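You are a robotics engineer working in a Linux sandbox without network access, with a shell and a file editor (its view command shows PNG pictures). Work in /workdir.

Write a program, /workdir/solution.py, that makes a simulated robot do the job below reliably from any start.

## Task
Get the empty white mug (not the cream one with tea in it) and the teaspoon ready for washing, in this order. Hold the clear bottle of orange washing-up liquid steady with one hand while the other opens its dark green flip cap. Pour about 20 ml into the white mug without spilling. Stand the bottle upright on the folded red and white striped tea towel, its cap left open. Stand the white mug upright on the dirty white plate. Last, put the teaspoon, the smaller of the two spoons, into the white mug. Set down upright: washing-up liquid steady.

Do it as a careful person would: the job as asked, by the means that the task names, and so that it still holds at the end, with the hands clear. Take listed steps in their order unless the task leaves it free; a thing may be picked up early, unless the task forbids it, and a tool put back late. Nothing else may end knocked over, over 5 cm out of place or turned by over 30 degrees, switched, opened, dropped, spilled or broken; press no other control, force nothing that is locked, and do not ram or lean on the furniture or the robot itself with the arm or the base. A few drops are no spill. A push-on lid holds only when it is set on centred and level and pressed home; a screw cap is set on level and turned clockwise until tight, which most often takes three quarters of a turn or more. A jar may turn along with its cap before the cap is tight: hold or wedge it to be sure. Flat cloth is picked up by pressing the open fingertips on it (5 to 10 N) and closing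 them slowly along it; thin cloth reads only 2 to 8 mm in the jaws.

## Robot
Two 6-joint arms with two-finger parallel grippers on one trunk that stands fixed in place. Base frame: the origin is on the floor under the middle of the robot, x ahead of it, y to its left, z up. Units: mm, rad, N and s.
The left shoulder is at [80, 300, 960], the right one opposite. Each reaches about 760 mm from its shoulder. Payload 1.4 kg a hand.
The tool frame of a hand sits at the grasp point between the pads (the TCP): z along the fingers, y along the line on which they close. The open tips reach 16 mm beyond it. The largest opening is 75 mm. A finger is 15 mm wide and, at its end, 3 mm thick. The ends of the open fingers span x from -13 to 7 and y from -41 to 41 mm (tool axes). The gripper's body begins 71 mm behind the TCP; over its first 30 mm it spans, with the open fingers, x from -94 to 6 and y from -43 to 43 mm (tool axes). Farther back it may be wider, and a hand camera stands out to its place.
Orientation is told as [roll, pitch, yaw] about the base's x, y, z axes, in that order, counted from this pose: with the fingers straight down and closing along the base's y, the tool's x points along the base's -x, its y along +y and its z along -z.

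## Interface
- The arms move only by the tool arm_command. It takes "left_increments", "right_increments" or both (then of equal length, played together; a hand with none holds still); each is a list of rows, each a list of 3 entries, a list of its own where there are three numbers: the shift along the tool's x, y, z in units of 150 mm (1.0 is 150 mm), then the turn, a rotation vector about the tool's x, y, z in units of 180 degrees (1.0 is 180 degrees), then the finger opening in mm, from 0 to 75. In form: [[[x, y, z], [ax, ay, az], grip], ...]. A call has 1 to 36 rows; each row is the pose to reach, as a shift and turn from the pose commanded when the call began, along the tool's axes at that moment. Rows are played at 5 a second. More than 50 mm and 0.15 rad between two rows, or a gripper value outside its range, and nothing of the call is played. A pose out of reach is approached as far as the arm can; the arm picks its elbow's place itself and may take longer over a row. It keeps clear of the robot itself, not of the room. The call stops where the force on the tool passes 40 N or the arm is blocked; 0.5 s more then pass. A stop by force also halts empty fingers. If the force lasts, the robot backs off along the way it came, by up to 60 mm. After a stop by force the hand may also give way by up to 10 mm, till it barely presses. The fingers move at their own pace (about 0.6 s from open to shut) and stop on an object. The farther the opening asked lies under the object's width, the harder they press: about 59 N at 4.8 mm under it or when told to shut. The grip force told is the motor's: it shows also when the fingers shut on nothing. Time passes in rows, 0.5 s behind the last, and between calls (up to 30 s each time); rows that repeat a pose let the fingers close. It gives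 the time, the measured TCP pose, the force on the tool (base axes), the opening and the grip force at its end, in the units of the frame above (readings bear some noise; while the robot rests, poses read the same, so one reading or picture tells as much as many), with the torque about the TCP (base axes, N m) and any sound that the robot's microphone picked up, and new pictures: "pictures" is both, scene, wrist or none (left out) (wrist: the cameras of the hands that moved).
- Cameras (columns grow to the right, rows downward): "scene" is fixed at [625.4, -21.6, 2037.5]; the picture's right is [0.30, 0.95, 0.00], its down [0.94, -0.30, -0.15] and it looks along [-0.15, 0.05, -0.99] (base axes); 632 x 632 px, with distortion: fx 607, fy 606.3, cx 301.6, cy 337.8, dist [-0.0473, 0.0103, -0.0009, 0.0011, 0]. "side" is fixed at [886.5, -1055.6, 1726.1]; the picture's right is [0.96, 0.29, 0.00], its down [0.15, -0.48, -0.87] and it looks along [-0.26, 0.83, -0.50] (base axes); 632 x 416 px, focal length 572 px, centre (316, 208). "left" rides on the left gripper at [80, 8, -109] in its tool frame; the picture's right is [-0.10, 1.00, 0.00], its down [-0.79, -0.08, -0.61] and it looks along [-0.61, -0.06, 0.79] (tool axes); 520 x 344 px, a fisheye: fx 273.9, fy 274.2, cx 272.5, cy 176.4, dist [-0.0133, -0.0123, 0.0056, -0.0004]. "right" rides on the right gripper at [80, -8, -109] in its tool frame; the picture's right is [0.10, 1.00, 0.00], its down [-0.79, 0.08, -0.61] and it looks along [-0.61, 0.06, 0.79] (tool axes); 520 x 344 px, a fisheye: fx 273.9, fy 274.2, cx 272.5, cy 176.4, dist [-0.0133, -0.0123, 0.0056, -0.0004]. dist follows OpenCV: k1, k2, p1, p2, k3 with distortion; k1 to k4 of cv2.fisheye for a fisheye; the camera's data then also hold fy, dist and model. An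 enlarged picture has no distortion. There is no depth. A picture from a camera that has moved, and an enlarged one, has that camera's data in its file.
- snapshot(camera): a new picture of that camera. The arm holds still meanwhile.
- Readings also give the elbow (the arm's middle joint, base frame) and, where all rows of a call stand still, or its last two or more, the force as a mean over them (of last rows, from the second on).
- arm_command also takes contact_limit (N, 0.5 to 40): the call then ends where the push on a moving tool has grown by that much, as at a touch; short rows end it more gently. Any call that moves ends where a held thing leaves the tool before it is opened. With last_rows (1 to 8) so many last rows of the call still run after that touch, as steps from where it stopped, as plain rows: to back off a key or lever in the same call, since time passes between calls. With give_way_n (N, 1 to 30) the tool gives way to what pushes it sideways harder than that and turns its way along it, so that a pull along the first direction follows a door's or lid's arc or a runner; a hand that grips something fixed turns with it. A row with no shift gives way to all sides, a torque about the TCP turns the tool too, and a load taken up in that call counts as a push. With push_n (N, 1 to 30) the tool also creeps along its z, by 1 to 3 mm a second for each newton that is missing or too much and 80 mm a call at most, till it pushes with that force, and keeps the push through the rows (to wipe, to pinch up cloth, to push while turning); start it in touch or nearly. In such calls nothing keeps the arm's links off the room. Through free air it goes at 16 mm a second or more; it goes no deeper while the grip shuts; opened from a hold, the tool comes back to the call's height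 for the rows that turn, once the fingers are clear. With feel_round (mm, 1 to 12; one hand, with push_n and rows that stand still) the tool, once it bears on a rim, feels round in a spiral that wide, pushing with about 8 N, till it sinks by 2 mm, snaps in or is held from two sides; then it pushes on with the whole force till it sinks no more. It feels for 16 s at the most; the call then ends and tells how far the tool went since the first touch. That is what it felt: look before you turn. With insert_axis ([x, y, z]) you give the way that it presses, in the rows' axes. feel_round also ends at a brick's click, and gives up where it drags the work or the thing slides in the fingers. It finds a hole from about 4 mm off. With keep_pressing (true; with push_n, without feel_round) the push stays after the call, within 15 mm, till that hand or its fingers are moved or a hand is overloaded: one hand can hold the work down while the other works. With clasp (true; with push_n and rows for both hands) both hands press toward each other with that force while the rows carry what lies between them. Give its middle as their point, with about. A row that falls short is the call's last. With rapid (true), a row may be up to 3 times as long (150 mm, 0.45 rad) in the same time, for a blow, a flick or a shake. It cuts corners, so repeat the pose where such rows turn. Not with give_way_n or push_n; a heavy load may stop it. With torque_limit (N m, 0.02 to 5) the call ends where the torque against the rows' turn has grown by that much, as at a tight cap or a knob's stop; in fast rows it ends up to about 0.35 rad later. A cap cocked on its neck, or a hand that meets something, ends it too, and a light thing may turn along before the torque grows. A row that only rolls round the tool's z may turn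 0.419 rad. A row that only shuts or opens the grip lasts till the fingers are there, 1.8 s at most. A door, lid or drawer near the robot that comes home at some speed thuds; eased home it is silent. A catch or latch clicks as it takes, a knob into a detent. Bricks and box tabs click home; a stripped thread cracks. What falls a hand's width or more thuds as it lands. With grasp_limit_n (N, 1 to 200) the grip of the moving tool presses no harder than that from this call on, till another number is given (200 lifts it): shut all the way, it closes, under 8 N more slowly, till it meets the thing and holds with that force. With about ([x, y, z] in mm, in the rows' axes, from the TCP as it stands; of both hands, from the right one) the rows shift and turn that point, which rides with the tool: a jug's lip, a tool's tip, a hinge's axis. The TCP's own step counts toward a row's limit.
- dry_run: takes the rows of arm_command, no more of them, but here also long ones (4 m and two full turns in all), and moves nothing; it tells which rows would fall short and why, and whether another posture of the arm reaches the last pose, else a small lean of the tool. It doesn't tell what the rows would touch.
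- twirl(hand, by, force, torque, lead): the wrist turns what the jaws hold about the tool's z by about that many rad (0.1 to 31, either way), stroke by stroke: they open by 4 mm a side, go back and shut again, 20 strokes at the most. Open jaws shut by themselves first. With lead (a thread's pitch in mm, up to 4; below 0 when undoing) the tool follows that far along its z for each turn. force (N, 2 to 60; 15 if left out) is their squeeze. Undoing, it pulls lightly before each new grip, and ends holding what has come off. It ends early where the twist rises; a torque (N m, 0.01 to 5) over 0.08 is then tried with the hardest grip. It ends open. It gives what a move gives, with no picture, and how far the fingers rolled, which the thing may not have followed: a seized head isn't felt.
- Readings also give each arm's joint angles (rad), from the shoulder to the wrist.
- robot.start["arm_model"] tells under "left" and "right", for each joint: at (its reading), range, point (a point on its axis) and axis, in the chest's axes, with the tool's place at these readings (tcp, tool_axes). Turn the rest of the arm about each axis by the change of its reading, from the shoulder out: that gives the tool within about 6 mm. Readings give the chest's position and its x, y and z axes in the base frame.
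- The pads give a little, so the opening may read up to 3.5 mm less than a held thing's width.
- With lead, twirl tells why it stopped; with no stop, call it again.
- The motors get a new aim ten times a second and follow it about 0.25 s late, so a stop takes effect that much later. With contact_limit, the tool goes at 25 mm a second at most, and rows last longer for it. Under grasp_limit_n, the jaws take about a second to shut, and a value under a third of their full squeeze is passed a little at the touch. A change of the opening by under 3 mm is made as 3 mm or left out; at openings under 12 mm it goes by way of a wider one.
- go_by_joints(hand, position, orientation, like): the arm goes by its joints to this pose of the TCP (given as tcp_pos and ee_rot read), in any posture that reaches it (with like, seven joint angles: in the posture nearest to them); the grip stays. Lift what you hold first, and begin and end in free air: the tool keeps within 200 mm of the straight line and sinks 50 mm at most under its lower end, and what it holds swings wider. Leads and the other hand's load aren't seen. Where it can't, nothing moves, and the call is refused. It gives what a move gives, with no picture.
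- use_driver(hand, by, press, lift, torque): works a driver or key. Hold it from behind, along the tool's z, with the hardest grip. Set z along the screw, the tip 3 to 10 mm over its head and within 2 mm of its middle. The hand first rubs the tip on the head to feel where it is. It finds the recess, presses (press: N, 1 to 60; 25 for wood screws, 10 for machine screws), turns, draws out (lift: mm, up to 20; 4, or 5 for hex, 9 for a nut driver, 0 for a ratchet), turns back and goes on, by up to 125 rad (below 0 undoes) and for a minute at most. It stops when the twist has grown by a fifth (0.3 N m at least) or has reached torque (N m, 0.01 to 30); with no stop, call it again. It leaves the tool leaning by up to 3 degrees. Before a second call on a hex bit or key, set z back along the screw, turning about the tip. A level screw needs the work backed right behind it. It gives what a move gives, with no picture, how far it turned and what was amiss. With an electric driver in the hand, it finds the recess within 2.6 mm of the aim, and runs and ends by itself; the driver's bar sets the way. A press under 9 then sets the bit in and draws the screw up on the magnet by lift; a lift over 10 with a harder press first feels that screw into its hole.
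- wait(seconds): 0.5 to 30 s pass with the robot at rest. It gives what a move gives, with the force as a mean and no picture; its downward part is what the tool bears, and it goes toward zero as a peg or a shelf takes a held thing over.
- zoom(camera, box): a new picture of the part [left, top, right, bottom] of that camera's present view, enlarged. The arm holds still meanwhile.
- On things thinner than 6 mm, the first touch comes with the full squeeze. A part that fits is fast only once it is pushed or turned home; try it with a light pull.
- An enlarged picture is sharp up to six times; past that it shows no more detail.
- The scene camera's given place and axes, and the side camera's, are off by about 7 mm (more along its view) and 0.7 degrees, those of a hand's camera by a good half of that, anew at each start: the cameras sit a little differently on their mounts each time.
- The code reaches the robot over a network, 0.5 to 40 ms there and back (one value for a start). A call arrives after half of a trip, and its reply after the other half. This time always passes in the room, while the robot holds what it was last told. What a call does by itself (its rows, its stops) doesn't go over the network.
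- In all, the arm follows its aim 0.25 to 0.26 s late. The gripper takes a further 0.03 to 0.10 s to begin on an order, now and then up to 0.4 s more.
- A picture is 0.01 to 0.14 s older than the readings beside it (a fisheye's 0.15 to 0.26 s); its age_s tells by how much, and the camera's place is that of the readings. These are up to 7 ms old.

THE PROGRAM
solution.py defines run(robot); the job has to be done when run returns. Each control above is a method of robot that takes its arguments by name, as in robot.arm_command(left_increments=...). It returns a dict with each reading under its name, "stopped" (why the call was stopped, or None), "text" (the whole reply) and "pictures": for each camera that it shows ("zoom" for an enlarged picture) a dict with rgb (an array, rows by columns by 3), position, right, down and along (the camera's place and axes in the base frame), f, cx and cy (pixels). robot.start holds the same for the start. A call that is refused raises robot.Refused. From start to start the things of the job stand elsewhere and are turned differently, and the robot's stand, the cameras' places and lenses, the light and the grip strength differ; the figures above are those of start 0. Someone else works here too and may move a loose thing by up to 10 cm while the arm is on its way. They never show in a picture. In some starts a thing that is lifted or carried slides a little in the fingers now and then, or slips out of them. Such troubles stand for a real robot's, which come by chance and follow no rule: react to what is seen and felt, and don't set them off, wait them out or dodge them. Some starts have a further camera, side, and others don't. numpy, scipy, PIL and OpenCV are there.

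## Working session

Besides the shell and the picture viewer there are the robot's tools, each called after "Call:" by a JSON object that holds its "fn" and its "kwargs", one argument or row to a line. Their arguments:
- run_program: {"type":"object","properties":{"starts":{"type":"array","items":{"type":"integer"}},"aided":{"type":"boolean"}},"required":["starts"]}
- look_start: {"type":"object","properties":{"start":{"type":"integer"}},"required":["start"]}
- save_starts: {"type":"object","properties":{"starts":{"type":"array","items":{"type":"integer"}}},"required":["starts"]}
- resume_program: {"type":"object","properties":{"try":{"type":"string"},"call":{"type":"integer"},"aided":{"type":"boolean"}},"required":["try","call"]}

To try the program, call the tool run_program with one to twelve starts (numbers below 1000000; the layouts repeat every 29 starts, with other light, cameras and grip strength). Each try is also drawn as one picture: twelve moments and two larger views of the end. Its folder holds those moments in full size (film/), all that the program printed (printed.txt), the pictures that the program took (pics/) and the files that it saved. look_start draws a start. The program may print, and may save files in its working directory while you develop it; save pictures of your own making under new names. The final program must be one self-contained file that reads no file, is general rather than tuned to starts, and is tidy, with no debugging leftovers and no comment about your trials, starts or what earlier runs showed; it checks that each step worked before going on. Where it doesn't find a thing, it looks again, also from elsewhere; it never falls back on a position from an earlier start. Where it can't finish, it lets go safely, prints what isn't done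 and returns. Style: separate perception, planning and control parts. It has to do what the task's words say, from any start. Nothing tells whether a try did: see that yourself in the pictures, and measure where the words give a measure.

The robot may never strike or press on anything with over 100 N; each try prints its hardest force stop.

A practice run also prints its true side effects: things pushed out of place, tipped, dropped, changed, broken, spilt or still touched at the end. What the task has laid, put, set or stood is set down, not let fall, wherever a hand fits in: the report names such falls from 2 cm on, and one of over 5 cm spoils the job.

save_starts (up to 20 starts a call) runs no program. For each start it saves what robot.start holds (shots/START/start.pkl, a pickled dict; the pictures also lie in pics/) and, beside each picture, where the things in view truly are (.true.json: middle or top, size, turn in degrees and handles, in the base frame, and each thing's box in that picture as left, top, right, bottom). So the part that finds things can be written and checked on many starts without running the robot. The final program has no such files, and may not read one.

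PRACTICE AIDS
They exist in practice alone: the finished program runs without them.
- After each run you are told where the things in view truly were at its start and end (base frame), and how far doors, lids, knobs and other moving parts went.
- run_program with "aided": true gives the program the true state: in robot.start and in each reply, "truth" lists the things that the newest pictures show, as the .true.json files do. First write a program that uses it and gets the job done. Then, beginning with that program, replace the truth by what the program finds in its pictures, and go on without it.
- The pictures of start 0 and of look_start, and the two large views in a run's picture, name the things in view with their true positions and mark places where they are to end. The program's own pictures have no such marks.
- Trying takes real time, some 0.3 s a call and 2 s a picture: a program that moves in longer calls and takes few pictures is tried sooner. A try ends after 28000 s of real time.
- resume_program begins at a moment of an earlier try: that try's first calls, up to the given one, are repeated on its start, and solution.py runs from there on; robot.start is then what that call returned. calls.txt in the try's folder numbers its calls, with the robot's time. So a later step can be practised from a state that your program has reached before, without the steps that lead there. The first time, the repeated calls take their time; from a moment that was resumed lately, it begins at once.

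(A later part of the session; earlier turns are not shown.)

```bash
cd /workdir; cat src/50_job.py
```

```text
# ======================================================================================
# The job
# ======================================================================================

ROUNDS = 8
WEIGHT = {"bottle": 2.9, "mug": 2.6, "spoon": 0.0}
HELD_WIDTH = {"bottle": (26, 52), "mug": (1.0, 12), "spoon": (2.2, 13)}
SQUEEZE = {"bottle": 200, "mug": 200, "spoon": 14}
LID_WIDTH, LID_OPEN = (24, 30.2), rad(105)
DOSE, FLOW = 20.0, 8.5
READY_TILT, POURING_TILT = rad(72), rad(108)
LOOKOUTS = np.array([[swivel, 0.1, 1.2, 1.3, np.pi / 2, 0.0] for swivel in (0.4, -0.2)])


class Job:
    def __init__(self, robot):
        self.link = Link(robot)
        self.arms = [Arm(self.link, side) for side in ("left", "right")]
        self.eyes = Eyes(self.link, self.arms)
        self.scene = self.eyes.scene
        self.planner = Planner(self.scene, self.arms)
        self.pours = 0

    def run(self):
        for arm in self.arms:
            arm.glide(shift(-30, 0, 125) @ arm.pose, BRISK)
            arm.follow(np.linspace(arm.joints, PARKED, 30), BRISK)
        for _ in range(ROUNDS):
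            try:
                self.clear_hands()
                self.survey()
                if self.undone():
                    self.calibrate()
                for _ in range(8):
                    if not self.undone():
                        return
                    self.undone()[0][1]()
            except Trouble as trouble:
                print(f"Looking again, as {trouble}.")
        self.give_up()

    def give_up(self):
        try:
            self.clear_hands()
        except Trouble as trouble:
            print(f"The hands could not be cleared, as {trouble}.")
        print("Not done:", "; ".join(step for step, _ in self.undone()))

    def undone(self):
        scene = self.scene
        steps = [("open the cap", scene.lid_angle > LID_OPEN, self.open_cap),
                 ("pour into the mug", self.pours > 0 and scene.liquid_in_mug or self.pours > 1, self.pour),
                 ("stand the bottle on the towel", self.stands("bottle", "towel", 55),
                  lambda: self.stand("bottle", "towel")),
                 ("stand the mug on the plate", self.stands("mug", "plate", 28), lambda: self.stand("mug", "plate")),
                 ("put the teaspoon into the mug", scene.spoon_in_mug, self.put_spoon_in)]
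        return [(step, action) for step, done, action in steps if not done]

    def stands(self, name, support, tolerance):
        return ({name, support} <= set(self.scene.poses) and self.holder(name) is None
                and self.scene.distance(name, support) < tolerance)

    def holder(self, name):
        return next((arm for arm in self.arms if arm.held == name), None)

    # --- The steps

    def open_cap(self):
        planner = self.planner
        holder, (station, yaw) = self.hold("bottle", planner.opening, then=planner.pour)
        if not np.allclose(station, self.scene.poses["bottle"]):
            self.set_down(holder, station)
        opener = planner.other(holder)

        def move(name):
            return lid_moves(self.scene.poses["bottle"], yaw)[LID_MOVES.index(name)]
        opener.fingers(LID_OPENING)
        self.look_at(opener, "bottle", move("poised"))
        self.go(opener, move("poised"))
        self.eyes.sight(opener, "cap")
        opener.settle(move("poised"))
        if self.scene.lid_angle < rad(25):
            opener.glide(move("pinch"), GENTLE)
            self.eyes.sight(opener, "cap")
            opener.settle(move("pinch"), 1.2)
            opener.fingers(0)
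            if not LID_WIDTH[0] < opener.gap < LID_WIDTH[1]:
                raise Trouble("the fingers missed the lid")
            opener.trace(self.scene.poses["bottle"] @ hinged(np.linspace(0, LID_LIFT, 12))
                         @ inverse(self.scene.poses["bottle"]) @ opener.pose, GENTLE, free=False)
            opener.fingers(LID_OPENING)
        opener.glide(move("behind"), GENTLE)
        opener.glide(move("swept"), GENTLE, free=False)
        opener.glide(move("withdrawn"))
        self.scene.lid_angle = rad(145)
        self.go(opener, PARKED)
        if not self.eyes.look_at_lid() or self.scene.lid_angle < LID_OPEN:
            raise Trouble("the lid is not seen to be open")

    def pour(self):
        arm, spot = self.hold("bottle", self.planner.pour, then=self.planner.standing_on("bottle", "towel"))
        beside = inverse(self.scene.poses["mug"]) @ spot

        def hands(tilts):
            return pouring(self.scene.poses["mug"] @ beside, np.asarray(tilts)) @ arm.grasp
        self.carry(arm, pouring(spot, np.zeros(1))[0])
        self.eyes.confirm("mug", self.robot_balls())
        try:
            arm.trace(hands(np.linspace(0, rad(58), 20)))
            self.eyes.watch_pouring(arm)
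            arm.settle(hands([READY_TILT])[0], 3)
            ramp = np.linspace(READY_TILT, POURING_TILT, 4)
            self.pours, self.scene.liquid_in_mug = self.pours + 1, True
            arm.beat(hands([*ramp[1:], *[POURING_TILT] * (round(5 * DOSE / FLOW) - 3), *ramp[-2::-1]]))
        finally:
            tilt = np.arccos((arm.pose @ inverse(arm.grasp))[2, 2])
            arm.trace(hands(np.linspace(min(tilt, READY_TILT), 0, 25)))
        self.eyes.look_for_liquid(self.robot_balls())

    def stand(self, name, support):
        arm, spot = self.hold(name, self.planner.standing_on(name, support))
        self.set_down(arm, spot, support)
        self.let_go(arm)
        self.survey()

    def put_spoon_in(self):
        self.eyes.remember_mug()
        arm, way = self.hold("spoon", self.planner.insert)
        over, inside = spoon_in_mug(self.scene.poses["mug"], *way)
        self.carry(arm, over)
        arm.settle(over @ arm.grasp)
        self.eyes.confirm("mug", self.robot_balls())
        arm.glide(inside @ arm.grasp, GENTLE, free=False)
        arm.release(OPENING["spoon"])
        arm.glide(poised("spoon in mug", inside @ arm.grasp))
        self.go(arm, PARKED)
        self.survey()

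    # --- Handling things

    def hold(self, name, task, then=None):
        """Get a hold that serves a task, by way of new grasps where need be. Gives the arm and the task's plan."""
        for _ in range(4):
            arm, grasp, spot = self.planner.next_hold(name, task, then)
            if not arm.held:
                self.grip(arm, name, grasp)
            if spot is not None:
                self.set_down(arm, spot)
                self.let_go(arm)
                self.survey()
            elif choice := task(arm, grasp):
                return arm, choice.plan
        raise Trouble(f"the {name} has been taken too often")

    def grip(self, arm, name, grasp):
        def hand():
            return self.scene.poses[name] @ grasp
        arm.fingers(OPENING[name])
        self.look_at(arm, name, hand())
        self.go(arm, poised(name, hand()))
        part = "cap" if by_collar(grasp) else name
        self.eyes.sight(arm, part)
        arm.settle(poised(name, hand()))
        if name == "spoon":
            arm.touch_down(hand(), 6, 6)
            arm.fingers(14)
            arm.bear_down(10)
        else:
            arm.glide(hand(), GENTLE)
            if name == "bottle":
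                self.eyes.sight(arm, part)
            arm.settle(hand())
        arm.fingers(0, SQUEEZE[name])
        if not HELD_WIDTH[name][0] < arm.gap < HELD_WIDTH[name][1]:
            raise Trouble(f"the fingers missed the {name}")
        arm.take(name, grasp)

    def lift(self, arm):
        if not arm.lifted:
            arm.lifted = True
            arm.weight_centre = transform(inverse(arm.grasp), 55 * UP)
            raised = shift(z=LIFT) @ self.scene.poses[arm.held] @ arm.grasp
            arm.glide(raised, CREEPING, weight=WEIGHT[arm.held])
            arm.settle(raised, 5)

    def carry(self, arm, goal):
        self.lift(arm)
        start = arm.pose @ inverse(arm.grasp)
        if arm.held == "spoon" and min(start[2, 2], goal[2, 2]) < 0.9:
            self.go(arm, goal @ arm.grasp)
        else:
            arm.follow(self.planner.carrying_way(arm, start, goal))
        self.scene.poses[arm.held] = goal

    def set_down(self, arm, spot, support=None):
        self.carry(arm, shift(z=LIFT) @ spot)
        if support:
            self.eyes.confirm(support, self.robot_balls())
        arm.settle(shift(z=LIFT) @ spot @ arm.grasp, 3)
        arm.touch_down(spot @ arm.grasp, 14)
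        arm.bear_down(1)
        arm.lifted = False
        self.scene.poses[arm.held] = self.scene.supported(arm.pose @ inverse(arm.grasp))

    def let_go(self, arm):
        arm.release(OPENING[arm.held])
        self.withdraw(arm)

    def withdraw(self, arm):
        arm.glide(self.planner.retreat(arm), GENTLE)
        self.go(arm, PARKED)

    def clear_hands(self):
        """Put down what is held and park both arms, an empty one first."""
        for arm in sorted(self.arms, key=lambda arm: arm.held is not None):
            if arm.held:
                if arm.lifted and not arm.slipped:
                    self.set_down(arm, self.planner.rest(arm))
                elif arm.lifted and arm.gap > 20:
                    arm.touch_down(shift(z=-50) @ arm.pose, 50)
                    arm.bear_down(1)
                self.let_go(arm)
            elif length(arm.joints - PARKED) > 0.2:
                arm.fingers(arm.opening or 40 + 35 * (arm.gap > 15))
                self.withdraw(arm)

    # --- Moving and looking

    def go(self, arm, goal):
        """Move through free air to joint angles or to a hand pose."""
        arm.follow(self.planner.free_way(arm, goal if goal.ndim == 1 else arm.model.solve(goal)[0]), BRISK)

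    def robot_balls(self):
        return np.vstack([arm_balls(arm.model, arm.joints, arm.gap, (arm.held, arm.grasp) if arm.held else None)
                          for arm in self.arms])

    def survey(self):
        """Find the things, with both arms parked, and see what is in the mug."""
        self.eyes.renew_overview()
        for name in ("plate", "towel", "bottle", "mug"):
            self.search(name)
        self.eyes.look_for_spoon_in_mug()
        if self.scene.spoon_in_mug:
            self.scene.poses["spoon"] = spoon_in_mug(self.scene.poses["mug"], *np.zeros(4))[1]
        else:
            self.eyes.look_for_liquid(self.robot_balls())
            self.search("spoon")
        self.eyes.map_worktop(self.robot_balls())

    def search(self, name):
        """Look for a thing from above, and else from the hands' lookouts, high over the worktop."""
        if self.eyes.find(name):
            return
        for arm, lookout in product(self.arms, LOOKOUTS):
            arm.follow(np.linspace(arm.joints, lookout, 30), BRISK)
            found = self.eyes.find(name, arm)
            arm.follow(np.linspace(arm.joints, PARKED, 30), BRISK)
            if found:
                return
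        raise Trouble(f"the {name} is not to be seen")

    def look_at(self, arm, name, then):
        viewpoint = self.planner.viewpoint(arm, name, then)
        if not viewpoint:
            raise Trouble(f"the {arm.side} hand finds no place to look at the {name} from")
        self.go(arm, viewpoint.plan)
        self.eyes.sight(arm, name)

    def calibrate(self):
        """Bring each arm into agreement with the scene camera, by a look at the plate or the mug."""
        self.eyes.forget_calibration()
        for arm in self.arms:
            nearest = min(("plate", "mug"), key=lambda name: length(place_of(self.scene.poses[name]) - arm.model.origin))
            if self.planner.viewpoint(arm, nearest, arm.pose):
                self.look_at(arm, nearest, arm.pose)
                self.go(arm, PARKED)


def run(robot):
    Job(robot).run()
```

```bash
cd /workdir; sed -n 1,360p src/20_perception.py
```

```text
# ======================================================================================
# Perception: finding the things in pictures
# ======================================================================================

CELL, OUTLINE_ERROR = 2.0, 0.35
GRID = np.stack(np.meshgrid(np.arange(-200, 1000, CELL), np.arange(-950, 950, CELL), indexing="ij"), -1)


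def camera_pose(picture):
    pose = shift(*picture["position"])
    pose[:3, :3] = np.transpose([picture["right"], picture["down"], picture["along"]])
    return pose


def look_up(image, pixels, border=cv2.BORDER_REPLICATE):
    """Interpolated values of an image at pixels [..., (column, row)]."""
    count = pixels.size // 2
    maps = np.zeros((count // 1024 + 1, 1024, 2), np.float32)
    maps.reshape(-1, 2)[:count] = pixels.reshape(-1, 2)
    values = cv2.remap(image, maps, None, cv2.INTER_LINEAR, borderMode=border)
    return values.reshape(-1, *image.shape[2:])[:count].reshape(pixels.shape[:-1] + image.shape[2:])


def blur(image, sigma):
    return cv2.GaussianBlur(np.asarray(image, np.float32), (0, 0), sigma)


def gradients(image):
    return [cv2.Sobel(image, cv2.CV_32F, *order) / 8 for order in ((1, 0), (0, 1))]


def disc(radius):
    return cv2.getStructuringElement(cv2.MORPH_ELLIPSE, (2 * int(radius / CELL) + 1,) * 2)


def brightness(colour):
    return colour.mean(-1)


def tealness(colour):
    return colour[..., 1] - colour[..., 0] - abs(colour[..., 1] - colour[..., 2])


def redness(colour):
    return colour[..., 0] - colour[..., 1:].max(-1)


def warmth(colour):
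    return colour[..., 0] - colour[..., 2]


def middle_of(outline, pose):
    return transform(pose, outline.mean((0, 1)))


def spread(sideways, upward=0.0, yaw=0.0, tilt=0.0):
    """The covariance of a twist."""
    return np.diag(np.maximum([sideways, sideways, upward, tilt, tilt, yaw], 1e-6) ** 2)


@dataclass
class Sighting:
    """A thing's pose as fitted, and the twist about centre that led there from the pose expected."""
    pose: np.ndarray
    score: float
    centre: np.ndarray = None
    twist: np.ndarray = None
    information: np.ndarray = None
    lid: float = None


class View:
    """A picture, in logarithmic colours, with the camera that took it."""

    def __init__(self, picture, camera=None):
        self.picture = picture
        self.camera = camera_pose(picture) if camera is None else camera
        self.colour = np.log(picture["rgb"].astype(np.float32) + 12)
        self.size = np.array(self.colour.shape[1::-1])
        self.softened = {}

    def project(self, points):
        x, y, z = np.moveaxis((points - place_of(self.camera)) @ self.camera[:3, :3], -1, 0)
        model, k = self.picture.get("model"), self.picture.get("dist")
        if model == "fisheye":
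            off_axis = np.hypot(x, y) + 1e-9
            angle = np.arctan2(off_axis, z)
            gain = angle * np.polyval([*k[::-1], 1], angle ** 2) / off_axis
            x, y = x * gain, y * gain
        else:
            x, y = x / np.maximum(z, 1), y / np.maximum(z, 1)
            if k is not None:
                square = np.minimum(x * x + y * y, 2)
                gain = 1 + k[0] * square + k[1] * square ** 2 + 2 * k[2] * y + 2 * k[3] * x
                x, y = x * gain + k[3] * square, y * gain + k[2] * square
        return np.stack([self.picture["cx"] + self.picture["f"] * x,
                         self.picture["cy"] + self.picture.get("fy", self.picture["f"]) * y], -1)

    def scale(self, point):
        """Pixels per mm at a point."""
        return self.picture["f"] / length(point - place_of(self.camera))

    def shows(self, points):
        pixels = self.project(points)
        return ((pixels > 1) & (pixels < self.size - 2)).all(-1)

    def colours(self, points):
        return look_up(self.colour, self.project(points))

    def box(self, point, radius):
        """The part of the picture to enlarge for a look at a point's surroundings."""
        half = np.clip(radius * self.scale(point), self.size[0] / 12, self.size[1] / 2 - 1)
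        centre = np.clip(self.project(point), half, self.size - half)
        return [int(value) for value in (*(centre - half), *(centre + half))]

    @cached_property
    def edges(self):
        """Each pixel's edge direction as a doubled angle, of length up to one."""
        across, down = gradients(blur(self.colour, 1.0))
        field = np.dstack([(down ** 2 - across ** 2).sum(-1), -2 * (across * down).sum(-1)])
        return field / ((across ** 2 + down ** 2).sum(-1, keepdims=True) + 0.035 ** 2)

    def agreement(self, outline, poses, tolerance=1.0):
        """How well an outline [n, 2, 3] lies on the picture's edges (up to one) at each of the poses."""
        if tolerance not in self.softened:
            self.softened[tolerance] = blur(self.edges, tolerance)
        start, end = (self.project(transform(poses, outline[:, i])) for i in (0, 1))
        edges = look_up(self.softened[tolerance], (start + end) / 2, cv2.BORDER_CONSTANT)
        dx, dy = np.moveaxis(end - start, -1, 0)
        alike = (edges[..., 0] * (dx * dx - dy * dy) + edges[..., 1] * 2 * dx * dy) / (dx * dx + dy * dy + 1e-6)
        return alike.mean(-1)

    def fit(self, outline, pose, covariance):
        """Shift and turn a thing, whose twist has this covariance, till its outline lies on the edges."""
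        random, draws, reach = np.random.default_rng(0), np.zeros((1, 6)), 1.4
        root, centre = np.linalg.cholesky(covariance).T, middle_of(outline, pose)
        tolerance = self.scale(centre) * np.sqrt(covariance.diagonal().max()) / 4
        for count, shrink in [(4000, 0.4)] + [(500, 0.66)] * 10:
            draws = np.vstack([draws, random.choice(draws, count) + random.normal(0, reach, (count, 6))])
            merits = self.agreement(outline, nudged(pose, centre, draws @ root), max(tolerance, 1.0))
            draws = draws[np.argsort(0.003 * (draws ** 2).sum(-1) - merits)[:25]]
            reach, tolerance = reach * shrink, tolerance * 0.7
        found = nudged(pose, centre, draws[0] @ root)
        return Sighting(found, float(self.agreement(outline, found)), centre, draws[0] @ root,
                        self.information(outline, found))

    def information(self, outline, pose):
        """The inverse covariance of a twist that was fitted with this outline."""
        ends = self.project(transform(pose, outline.reshape(-1, 3))).reshape(-1, 2, 2)
        normals = (ends[:, 1] - ends[:, 0])[:, ::-1] * [1, -1]
        middles, centre, steps = outline.mean(1), middle_of(outline, pose), np.array([1, 1, 1, 0.01, 0.01, 0.01])
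        moves = self.project(transform(nudged(pose, centre, np.diag(steps)), middles)) - ends.mean(1)
        rates = (moves * normals).sum(-1) / (length(normals) + 1e-9)
        rates /= steps[:, None] * self.scale(centre) * OUTLINE_ERROR
        return rates @ rates.T / len(outline)


# --- Outlines: short strokes along the edges that a thing shows, in its own frame


def ring(radius, height, count=48):
    angles = np.linspace(0, 2 * np.pi, count, endpoint=False)
    return np.stack([radius * np.cos(angles), radius * np.sin(angles), np.full(count, float(height))], -1)


def bottle_body():
    oval = np.sign(ring(1, 1)) * abs(ring(1, 1)) ** 0.8
    return np.vstack([oval * section for section in BOTTLE_SECTIONS])


def strokes(corners, count, closed=True, drawn=np.asarray):
    """A chain of corners cut into strokes that are equally long as drawn."""
    corners = np.array([*corners, corners[0]] if closed else corners, float)
    along = np.concatenate([[0], np.cumsum(length(np.diff(drawn(corners), axis=0)))])
    points = np.stack([np.interp(np.linspace(0, along[-1], count + 1), along, axis) for axis in corners.T], -1)
    return np.stack([points[:-1], points[1:]], 1)


def silhouette(view, pose, points, count):
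    """The outline of a convex body."""
    def drawn(corners):
        return view.project(transform(pose, corners)).astype(np.float32)
    return strokes(points[cv2.convexHull(drawn(points), returnPoints=False).ravel()], count, drawn=drawn)


def hinged(angle):
    """The lid's motion in the bottle's frame."""
    return shift(0, HINGE_OFFSET, COLLAR_TOP) @ turn("x", -angle) @ shift(0, -HINGE_OFFSET, -COLLAR_TOP)


def lid_outline(view, bottle, angle):
    lid = np.vstack([ring(LID_RADIUS, COLLAR_TOP), ring(LID_RADIUS, LID_TOP - 1.2)])
    return silhouette(view, bottle, transform(hinged(angle), lid), 24)


def cap_outline(view, bottle):
    """The collar as seen from above."""
    collar = np.vstack([ring(FLANGE_RADIUS, COLLAR_FOOT), ring(COLLAR_RADIUS, COLLAR_TOP)])
    return np.vstack([silhouette(view, bottle, collar, 24), strokes(ring(COLLAR_RADIUS, COLLAR_TOP), 24)])


def bottle_outline(view, bottle, lid_angle):
    tab = [(x * TAB_HALF_WIDTH, y, LID_TOP) for x, y in ((-1, -9), (-1, -TAB_REACH), (1, -TAB_REACH), (1, -9))]
    return np.vstack([silhouette(view, bottle, bottle_body(), 40), cap_outline(view, bottle),
                      lid_outline(view, bottle, lid_angle), strokes(transform(hinged(lid_angle), tab), 32)])


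def near_side(view, bottle, radius, height):
    """The half of a ring round the bottle's axis that faces the camera."""
    eye = transform(inverse(bottle), place_of(view.camera))
    return transform(turn("z", np.arctan2(eye[1], eye[0]) - rad(82.5)), ring(radius, height)[:23])


def collar_side_outline(view, bottle):
    foot, top = near_side(view, bottle, COLLAR_RADIUS, 197.8), near_side(view, bottle, 14.5, 213.9)
    return np.vstack([strokes(np.vstack([foot, top[::-1]]), 72), strokes(ring(15.7, 192.7), 30)])


def lid_side_outline(view, bottle):
    top = near_side(view, bottle, 11.9, 221.6)
    return strokes([top[0] - 4 * UP, *top, top[-1] - 4 * UP], 36, closed=False)


def flank_outline(view, bottle):
    """The two edges of the bottle's body as seen from the side."""
    eye, section = transform(inverse(bottle), place_of(view.camera)), bottle_body()[:48]
    bearings = wrap(np.arctan2(*(section - eye).T[1::-1]) - np.arctan2(-eye[1], -eye[0]))
    return np.vstack([strokes([section[edge] + 6 * UP, section[edge] + 156 * UP], 60, closed=False)
                      for edge in (bearings.argmin(), bearings.argmax())])


def finger_outline(opening):
    corners = np.array([(7.8, 23.3, -53), (7, 7.3, -12.5), (6.5, 3.1, 14.6), (6.5, 0, 14.6), (-3.6, 0, 14.6),
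                        (-16.5, 0, 0), (-36.4, 0, -33)])
    edge = strokes(corners + [0, opening / 2, 0], 60, closed=False)
    return np.vstack([edge, edge * [1, -1, 1]])


def plate_outline():
    return strokes(ring(PLATE_RADIUS - 0.5, PLATE_RIM - 1), 96)


def rim_outline():
    return np.vstack([strokes(ring(radius, MUG_HEIGHT - 1.5), 48) for radius in (MUG_RADIUS, MUG_BORE)])


def towel_corners():
    return transform(turn("z", np.pi / 4), ring(TOWEL_SIDE / np.sqrt(2), TOWEL_HEIGHT - 4, 4))


def spoon_corners():
    side = np.array([(-70, 1.5, 2), (-67, 4.4, 2), (-45, 4.4, 4), (-20, 3.6, 8), (8, 2.2, 12), (18, 2.3, 12),
                     (23, 3.6, 11), (28, 9.6, 10), (36, 13.5, 10), (45, 14.5, 10), (55, 12.8, 10), (64, 8.5, 10),
                     (70, 2.5, 10)])
    return np.vstack([side, side[::-1] * [1, -1, 1]])


# --- The search of the whole worktop


def cells(points):
    """Where points lie in the grid, as (column, row)."""
    return ((points[..., :2] - GRID[0, 0]) / CELL)[..., ::-1]


def grid_points(height):
    return np.dstack([GRID, np.full(GRID.shape[:2], WORKTOP + height)])


def stencil(corners, yaw=0.0):
    """A shape drawn to the grid's scale, weighted by its perimeter."""
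    pixels = transform(turn("z", yaw), corners)[:, 1::-1] / CELL
    half = int(length(pixels).max()) + 2
    fine = cv2.fillPoly(np.zeros((8 * half + 4,) * 2, np.float32), [np.int32((pixels + half + 0.5) * 4)], 1.0)
    shape = cv2.resize(fine, (2 * half + 1,) * 2, interpolation=cv2.INTER_AREA)
    return shape / cv2.arcLength(np.float32(pixels), True)


def match_map(feature, stencils, softness=0.05):
    """For each cell, the share of the best stencil's border along which the feature falls outward."""
    across, down = gradients(blur(feature, 0.7))
    size = np.hypot(across, down) + softness
    outflow = -gradients(across / size)[0] - gradients(down / size)[1]
    scores = np.array([cv2.filter2D(outflow, -1, shape) for shape in stencils])
    return scores.max(0), scores.argmax(0)


def peaks(scores, count):
    """The best cells within the arms' range, at least 30 mm apart."""
    in_range = np.hypot(GRID[..., 0] - 60, abs(GRID[..., 1]) - 300) < 900
    rows, columns = np.nonzero((scores == cv2.dilate(scores, disc(30))) & in_range)
    best = np.argsort(-scores[rows, columns])[:count]
    return list(zip(rows[best], columns[best]))


def find_plate(view):
    scores, _ = match_map(brightness(view.colours(grid_points(PLATE_RIM))), [stencil(ring(PLATE_RADIUS, 0))])
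    cell = peaks(scores, 1)[0]
    return Sighting(view.fit(plate_outline(), standing(*GRID[cell]), spread(3)).pose, scores[cell])


def find_towel(view):
    red = np.uint8(redness(view.colours(grid_points(TOWEL_HEIGHT - 3))) > 0.45)
    cloth = cv2.morphologyEx(red, cv2.MORPH_CLOSE, disc(14)).astype(np.float32)
    yaws = np.arange(0, np.pi / 2, rad(5))
    stencils = [stencil(towel_corners(), yaw) for yaw in yaws]
    scores, best = match_map(cloth, stencils)
    cover = np.max([cv2.filter2D(cloth, -1, shape / shape.sum()) for shape in stencils], 0)
    cell = peaks(scores / 4 + cover, 1)[0]
    return Sighting(standing(*GRID[cell], yaws[best[cell]]), cover[cell])


def spot_bottle(view, _):
    """Where the dark green cap is."""
    teal = tealness(view.colours(grid_points(COLLAR_TOP)))
    scores = cv2.filter2D(teal.clip(0, 0.3), -1, disc(14) / disc(14).sum())
    return [standing(*GRID[cell]) for cell in peaks(scores, 1)]


def spot_mug(view, poses):
    """The rim of a mug's size that is most nearly as white as the plate's and has no dark tea inside."""
    plate_rim = transform(poses["plate"], ring(PLATE_RADIUS - 9, PLATE_RIM - 3))
    if not view.shows(plate_rim).all():
        return []
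    white = np.median(view.colours(plate_rim), 0)
    band = np.vstack([ring(MUG_RADIUS + 1, 0)[[*range(48), 0]], ring(MUG_BORE - 2, 0)[[0, *range(47, -1, -1)]]])
    scores, _ = match_map(brightness(view.colours(grid_points(MUG_HEIGHT))), [stencil(band)])
    ranked = []
    for cell in peaks(scores, 8):
        mug = view.fit(strokes(ring(MUG_RADIUS, MUG_HEIGHT), 48), standing(*GRID[cell]), spread(3))
        rim, inside = (np.median(view.colours(transform(mug.pose, ring(radius, MUG_HEIGHT))), 0) - white
                       for radius in (MUG_RADIUS - 2, 16))
        dullness = max(-0.1 - brightness(rim), 0) + max(-1.1 - brightness(inside), 0)
        ranked.append((mug.score - 3 * abs(warmth(rim)) - 2 * dullness, mug.pose))
    return [pose for merit, pose in sorted(ranked, key=lambda entry: -entry[0])[:1] if merit > 0.1]


def find_worktop(view):
    """Each cell's distance beyond the front edge: the line where the warm floor gives way to the cool stone."""
    seen = view.shows(grid_points(0))
    slope = np.stack(gradients(blur(warmth(view.colours(grid_points(0))), 2))[::-1], -1)[seen]
    fall, places = -slope / (length(slope)[:, None] + 0.01), GRID[seen]
    strong = length(fall) > 0.3
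    lines = []
    for normal in ring(1, 0, 720)[np.r_[-160:160], :2]:
        votes = np.bincount((places[strong] @ normal / 4).clip(0).astype(int), fall[strong] @ normal)[40:160]
        lines.append((votes.max(), *normal, 4 * (np.argmax(votes) + 40.5)))
    _, x, y, distance = max(lines)
    return GRID @ [x, y] - distance


def along_sight(view, points, height=WORKTOP):
    """Where the lines of sight to points cross a height."""
    eye = place_of(view.camera)
    return (eye + (points - eye) * (eye[2] - height) / np.maximum(eye[2] - points[:, 2:], 1))[:, :2]


def covered(view, points):
    """The cells that a convex body hides or covers in the picture."""
    corners = cv2.convexHull(np.int32(cells(along_sight(view, points))))
```

```bash
cd /workdir; sed -n 361,690p src/20_perception.py
```

```text
    return cv2.fillConvexPoly(np.zeros(GRID.shape[:2], np.uint8), corners, 1)


def beside(view, poses):
    """The cells in view where none of these things is seen."""
    taken = np.max([covered(view, hull_of(name, pose)) for name, pose in poses.items()], 0)
    return view.shows(grid_points(0)) & (cv2.dilate(taken, disc(12)) == 0)


def find_clutter(view, searched):
    """The searched cells that other things take up. Marks too small to be things are left out."""
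    across, down = gradients(blur(view.colours(grid_points(0)), 0.8))
    steepness = np.sqrt((across ** 2 + down ** 2).sum(-1))
    grain = cv2.medianBlur(np.uint8(steepness.clip(0, 0.04) * 5000), 45) / 5000
    edges = np.uint8((steepness > np.maximum(3.6 * grain, 0.06)) & searched)
    labels, _ = ndimage.label(cv2.morphologyEx(edges, cv2.MORPH_CLOSE, disc(4)))
    spans = [max(side.stop - side.start for side in box) * CELL for box in ndimage.find_objects(labels)]
    return ndimage.binary_fill_holes(np.array([0, *spans])[labels] > 72)


def spot_spoon(view, poses):
    """The likeliest place of the teaspoon. Longer cutlery runs on beyond the shape's ends."""
    searched = beside(view, {name: pose for name, pose in poses.items() if name != "spoon"}) & (find_worktop(view) > 10)
    colour = view.colours(grid_points(8))
    contrast = colour - cv2.medianBlur(np.uint8(colour * 45), 35) / np.float32(45)
    feature = np.minimum(abs(brightness(contrast)) + 2 * abs(warmth(contrast)), 0.45)
    yaws = np.arange(0, 2 * np.pi, rad(4))
    scores, best = match_map(feature, [stencil(spoon_corners(), yaw) for yaw in yaws])
    beyond = np.array([(x, y, 0) for x in range(76, 100, 2) for y in range(-14, 15, 2)])
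    ranked = []
    for cell in peaks(scores * searched, 6):
        spoon = standing(*GRID[cell], yaws[best[cell]])
        ends = look_up(feature * searched, cells(transform(spoon @ turn("z", np.array([0, np.pi])), beyond)))
        profiles = ends.reshape(2, 12, 15).mean(1)
        running_on = (profiles[:, 3:-3].max(1) - profiles.min(1)).max()
        ranked.append((scores[cell] - running_on, spoon))
    return [pose for _, pose in sorted(ranked, key=lambda entry: -entry[0])[:1]]


# --- Close looks


def measure_bottle(view, guess, play=np.pi):
    """The bottle's pose, turned by play at most from the guess, and its lid's angle."""
    guess = view.fit(cap_outline(view, guess), guess, spread(14)).pose
    turned, sightings = guess @ turn("z", np.arange(-play, play, rad(4))), []
    for lid in rad([0, 45, 85, 120, 145]):
        best = max(turned, key=lambda pose: view.agreement(bottle_outline(view, pose, lid), pose, 2.0))
        for pose in best @ turn("z", np.array([0, np.pi] if lid == 0 and play > 2 else [0])):
            sightings.append(replace(view.fit(bottle_outline(view, pose, lid), pose, spread(1, yaw=0.05)), lid=lid))
    return max(sightings, key=lambda sighting: sighting.score)


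def measure_mug(view, guess):
    mug = view.fit(rim_outline(), guess, spread(5))
    turned = mug.pose @ turn("z", np.arange(0, 2 * np.pi, rad(3)))
    sides = np.vstack([strokes([(44, y, 82), (56, y, 84), (68, y, 78)], 8, closed=False) for y in (-6.5, 6.5)])
    top, left, right = (brightness(view.colours(transform(turned, sides[:8, 0] * [1, y, 1]))) for y in (0, -2, 2))
    standing_out = np.minimum(top - left, 0.4).mean(-1) + np.minimum(top - right, 0.4).mean(-1)
    return Sighting(turned[np.argmax(view.agreement(sides, turned, 2.0) + standing_out)], mug.score)


def measure_spoon(view, guess):
    return view.fit(strokes(spoon_corners(), 130), guess, spread(5, yaw=0.06))


def mouth_of(view, mug):
    """The brightness at points all over the mug's mouth."""
    points = np.vstack([ring(radius, MUG_HEIGHT, 3 * radius) for radius in range(2, 40, 2)])
    return look_up(blur(brightness(view.colour), 3), view.project(place_of(mug) + points))


def mug_floor(view, mug):
    """Points of the mug's floor that the camera sees through its mouth."""
    points = transform(mug, np.vstack([ring(radius, MUG_FLOOR + 4) for radius in (8, 16, 22, 28)]))
    in_mouth = along_sight(view, points, place_of(mug)[2] + MUG_HEIGHT)
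    return points[length(in_mouth - place_of(mug)[:2]) < MUG_BORE - 4]


def outline_of(part, view, pose):
    """What a thing, or the bottle's shut cap, is known by where it is expected."""
    outline = {"bottle": lambda: np.vstack([flank_outline(view, pose), collar_side_outline(view, pose)[::2]]),
               "cap": lambda: np.vstack([collar_side_outline(view, pose), lid_side_outline(view, pose)]),
               "towel": lambda: strokes(towel_corners(), 96), "spoon": lambda: strokes(spoon_corners(), 130),
               "mug": rim_outline, "plate": plate_outline}[part]()
    return outline[view.shows(transform(pose, outline[:, 0]))]


def shadow_of(view, balls):
    """The cells that these balls (x, y, z, radius) hide from the camera."""
    eye, shadow = place_of(view.camera), np.zeros(GRID.shape[:2], np.uint8)
    for ball, centre in zip(balls, cells(along_sight(view, balls[:, :3]))):
        gain = (eye[2] - WORKTOP) / (eye[2] - ball[2])
        cv2.circle(shadow, np.int32(centre), int((ball[3] + 20) * gain / CELL), 1, -1)
    return shadow


def unhidden(view, points, balls):
    return look_up(shadow_of(view, balls), cells(along_sight(view, points))) == 0


def hull_of(name, pose):
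    """Points whose convex hull holds a thing."""
    points = {"bottle": np.vstack([bottle_body(), ring(32, LID_TOP)]),
              "mug": np.vstack([ring(MUG_RADIUS, 0), ring(MUG_RADIUS, MUG_HEIGHT), [(80, 0, 20), (80, 0, 85)]]),
              "plate": ring(PLATE_RADIUS, PLATE_RIM), "towel": towel_corners() * 1.03, "spoon": spoon_corners()}[name]
    return transform(pose, points)


# --- What the robot knows of the room


@dataclass
class Scene:
    """The job's things, and for each cell its distance to other things and to the bare worktop's border."""
    poses: dict = field(default_factory=dict)
    lid_angle: float = 0.0
    liquid_in_mug: bool = False
    spoon_in_mug: bool = False
    clutter: np.ndarray = None
    bare: np.ndarray = None

    def distance(self, name, other):
        return length(place_of(self.poses[name] - self.poses[other])[:2])

    def supported(self, pose):
        """The pose, upright, at the height of what lies under it."""
        heights = [height for name, height in SUPPORT_HEIGHT.items()
                   if length(place_of(pose - self.poses[name])[:2]) < 75]
        return standing(*place_of(pose)[:2], yaw_of(pose), WORKTOP + max(heights, default=0))


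class Calibration:
    """A Kalman filter for the scene camera's offset and for the zeros of both arms' joints."""

    OFFSET, ZEROS = np.array([20.0, 20.0]), np.array([0.015, 0.02, 0.02, 0.045, 0.045, 0.045])
    THING = spread(3.0, 1.0, 0.03, 0.005)
    DRIFT, GATE = 0.2, 45.0

    def __init__(self, models):
        self.models = models
        self.covariance = np.diag(np.concatenate([self.OFFSET, self.ZEROS, self.ZEROS]) ** 2)
        for model in models:
            model.offset, model.zero = np.zeros(3), np.zeros(6)

    def slots(self, model):
        return 2 + 6 * self.models.index(model) + np.arange(6)

    def loosen(self, model, share=1.0):
        """The zeros change a little with the arm's posture."""
        self.covariance[self.slots(model), self.slots(model)] += (share * self.DRIFT * self.ZEROS) ** 2

    def effects(self, model, joints, point):
        """How each unknown shifts and turns a point that rides with the hand."""
        effects = np.eye(6, 14) * [[1], [1], [0], [0], [0], [0]]
        effects[:, self.slots(model)] = model.jacobian(joints, transform(inverse(model.pose(joints)), point)).T
        return effects

    def doubt(self, model, joints, point):
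        """The covariance of the twist by which a thing at that point may seem to be off."""
        effects = self.effects(model, joints, point)
        return effects @ self.covariance @ effects.T + self.THING

    def learn(self, model, joints, sighting, held=False):
        """Take in a sighting of a standing thing by the hand's camera, or of a held one by the scene camera.
        Gives the twist by which the thing itself is taken to be off, or None for a sighting that cannot be."""
        effects = self.effects(model, joints, sighting.centre) * (1 if held else -1)
        expected = effects @ self.covariance @ effects.T + self.THING
        weights = np.linalg.solve(np.eye(6) + sighting.information @ expected, sighting.information)
        if sighting.twist @ weights @ sighting.twist > self.GATE:
            return None
        gain = self.covariance @ effects.T @ weights
        change = gain @ sighting.twist
        self.covariance -= gain @ effects @ self.covariance
        for each in self.models:
            each.offset = each.offset + [*change[:2], 0]
            each.zero = each.zero + change[self.slots(each)]
        return self.THING @ weights @ sighting.twist


class Eyes:
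    """Takes the pictures and keeps the scene and the calibration up to date."""

    LEAST_SCORE = {"plate": 0.4, "towel": 0.6, "bottle": 0.38, "mug": 0.55, "spoon": 0.42}
    # How a thing is spotted in an overview and measured in an enlarged picture, and the height to centre that on.
    CLOSE_LOOKS = {"bottle": (spot_bottle, measure_bottle, 150), "mug": (spot_mug, measure_mug, 70),
                   "spoon": (spot_spoon, measure_spoon, 0)}

    def __init__(self, link, arms):
        self.link, self.arms = link, arms
        self.scene, self.scores, self.without_spoon = Scene(), {}, None
        self.overview = View(link.readings["pictures"]["scene"])
        self.calibration = Calibration([arm.model for arm in arms])
        self.lenses = {arm: link.readings["pictures"][arm.side] for arm in arms}
        self.mounts = {arm: self.find_mount(arm, self.lenses[arm]) for arm in arms}

    @staticmethod
    def find_mount(arm, picture):
        """The hand camera's true pose in the tool's frame, from where it sees the fingers."""
        told = inverse(arm.nominal.pose(arm.joints)) @ camera_pose(picture)
        fingers = View(picture, told).fit(finger_outline(arm.gap), np.eye(4), spread(4, 4, 0.007, 0.007))
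        return inverse(fingers.pose) @ told if fingers.score > 0.4 else told

    def picture(self, camera):
        return self.link.call("snapshot", camera=camera)["pictures"][camera]

    def close_up(self, point, radius=100):
        return View(self.link.call("zoom", camera="scene", box=self.overview.box(point, radius))["pictures"]["zoom"])

    def hand_view(self, arm, point=None, radius=42):
        """What a hand's camera sees once the arm is at rest; enlarged round a point if one is given."""
        self.link.call("wait", seconds=0.5)
        camera = arm.pose @ self.mounts[arm]
        if point is None:
            return View(self.picture(arm.side), camera)
        box = View(self.lenses[arm], camera).box(point, radius)
        return View(self.link.call("zoom", camera=arm.side, box=box)["pictures"]["zoom"], camera)

    def renew_overview(self):
        self.overview = View(self.picture("scene"))

    def forget_calibration(self):
        self.calibration = Calibration(self.calibration.models)

    def note(self, name, sighting):
        """Take a sighting into the scene if it is good enough, and tell whether it is."""
        if sighting.score < self.LEAST_SCORE[name]:
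            return False
        self.scene.poses[name], self.scores[name] = sighting.pose, sighting.score
        if sighting.lid is not None:
            self.scene.lid_angle = sighting.lid
        return True

    def measure(self, name, guess, arm=None):
        _, measure, height = self.CLOSE_LOOKS[name]
        point = transform(guess, height * UP)
        return measure(self.close_up(point) if arm is None else self.hand_view(arm, point, 100), guess)

    def find(self, name, arm=None):
        """Look for a thing where it was last and then all over, from above or with a hand's camera."""
        scene, view = self.scene, self.overview if arm is None else self.hand_view(arm)
        if name not in self.CLOSE_LOOKS:
            return self.note(name, {"plate": find_plate, "towel": find_towel}[name](view))
        sightings = [self.measure(name, scene.poses[name])] if name in scene.poses and arm is None else []
        if not sightings or sightings[0].score < 0.85 * self.scores[name]:
            spot = self.CLOSE_LOOKS[name][0]
            sightings += [self.measure(name, scene.supported(guess), arm) for guess in spot(view, scene.poses)]
        return bool(sightings) and self.note(name, max(sightings, key=lambda sighting: sighting.score))

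    def map_worktop(self, robot_balls):
        """Note what else is on the worktop, and where it is bare."""
        view, worktop = self.overview, find_worktop(self.overview)
        open_to_view = shadow_of(view, robot_balls) == 0
        clutter = find_clutter(view, (worktop > 10) & open_to_view & beside(view, self.scene.poses))
        bare = (worktop > 0) & open_to_view & view.shows(grid_points(0)) & ~clutter
        self.scene.clutter, self.scene.bare = (np.float32(ndimage.distance_transform_edt(region) * CELL)
                                               for region in (~clutter, bare))

    def look_at_lid(self):
        """Note how far the held bottle's lid is open, and tell whether it could be seen."""
        bottle = self.scene.poses["bottle"]
        return self.note("bottle", measure_bottle(self.close_up(transform(bottle, 150 * UP)), bottle, rad(16)))

    def look_for_liquid(self, robot_balls):
        """Note whether there is liquid in the mug, if enough of its floor shows."""
        mug = self.scene.poses["mug"]
        view = self.close_up(transform(mug, 70 * UP))
        floor, rim = mug_floor(view, mug), transform(mug, ring(MUG_RADIUS - 1.6, MUG_HEIGHT))
        floor, rim = (points[unhidden(view, points, robot_balls)] for points in (floor, rim))
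        if len(floor) > 10 and len(rim) > 10:
            tint = np.median(warmth(view.colours(floor))) - np.median(warmth(view.colours(rim)))
            self.scene.liquid_in_mug = tint > 0.15

    def mug_mouth(self):
        mug = self.scene.poses["mug"]
        return mouth_of(self.close_up(transform(mug, 70 * UP)), mug)

    def remember_mug(self):
        self.without_spoon = place_of(self.scene.poses["mug"]), self.mug_mouth()

    def look_for_spoon_in_mug(self):
        """Note whether something has come into the mug's mouth since it was remembered."""
        if self.without_spoon and length(self.without_spoon[0] - place_of(self.scene.poses["mug"])) < 25:
            change = self.mug_mouth() - self.without_spoon[1]
            self.scene.spoon_in_mug = np.mean(abs(change - np.median(change)) > 0.25) > 0.025

    def confirm(self, name, robot_balls):
        """Make sure that what the robot does not hide of a thing is still where it was in the overview."""
        view, pose = View(self.picture("scene")), self.scene.poses[name]
        outline = outline_of(name, view, pose)
        outline = outline[unhidden(view, transform(pose, outline[:, 0]), robot_balls)]
        if len(outline) > 15 and view.agreement(outline, pose, 1.5) < 0.5 * self.overview.agreement(outline, pose, 1.5):
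            raise Trouble(f"the {name} has been moved")

    def watch_pouring(self, arm):
        """Look from above at the mug and at the tilted bottle's cap beside it."""
        bottle = arm.pose @ inverse(arm.grasp)
        view = self.close_up((transform(bottle, COLLAR_TOP * UP) + transform(self.scene.poses["mug"], MUG_HEIGHT * UP)) / 2)
        mug = view.fit(rim_outline(), self.scene.poses["mug"], spread(4))
        if mug.score < 0.25:
            raise Trouble("the mug is not where it was")
        self.scene.poses["mug"] = mug.pose
        cap = view.fit(np.vstack([cap_outline(view, bottle), lid_outline(view, bottle, self.scene.lid_angle)]), bottle,
                       spread(7, 5, 0.04, 0.04))
        if cap.score < 0.25:
            raise Trouble("the bottle's cap is not where it should be")
        arm.grasp = inverse(shift(*cap.twist[:2]) @ bottle) @ arm.pose

    def sight(self, arm, part):
        """Look at a standing thing with a hand's camera, and bring hand and thing into agreement."""
        name = "bottle" if part == "cap" else part
        pose = self.scene.poses[name]
        view = self.hand_view(arm, transform(pose, 207 * UP) if part == "cap" else None)
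        outline = outline_of(part, view, pose)
        self.calibration.loosen(arm.model)
        seen = view.fit(outline, pose, self.calibration.doubt(arm.model, arm.joints, middle_of(outline, pose)))
        error = self.calibration.learn(arm.model, arm.joints, seen) if seen.score > 0.3 else None
        if error is None:
            raise Trouble(f"the {arm.side} hand does not see the {part} where it was")
        self.scene.poses[name] = nudged(pose, seen.centre, error * [1, 1, 1, 0, 0, 1])
```

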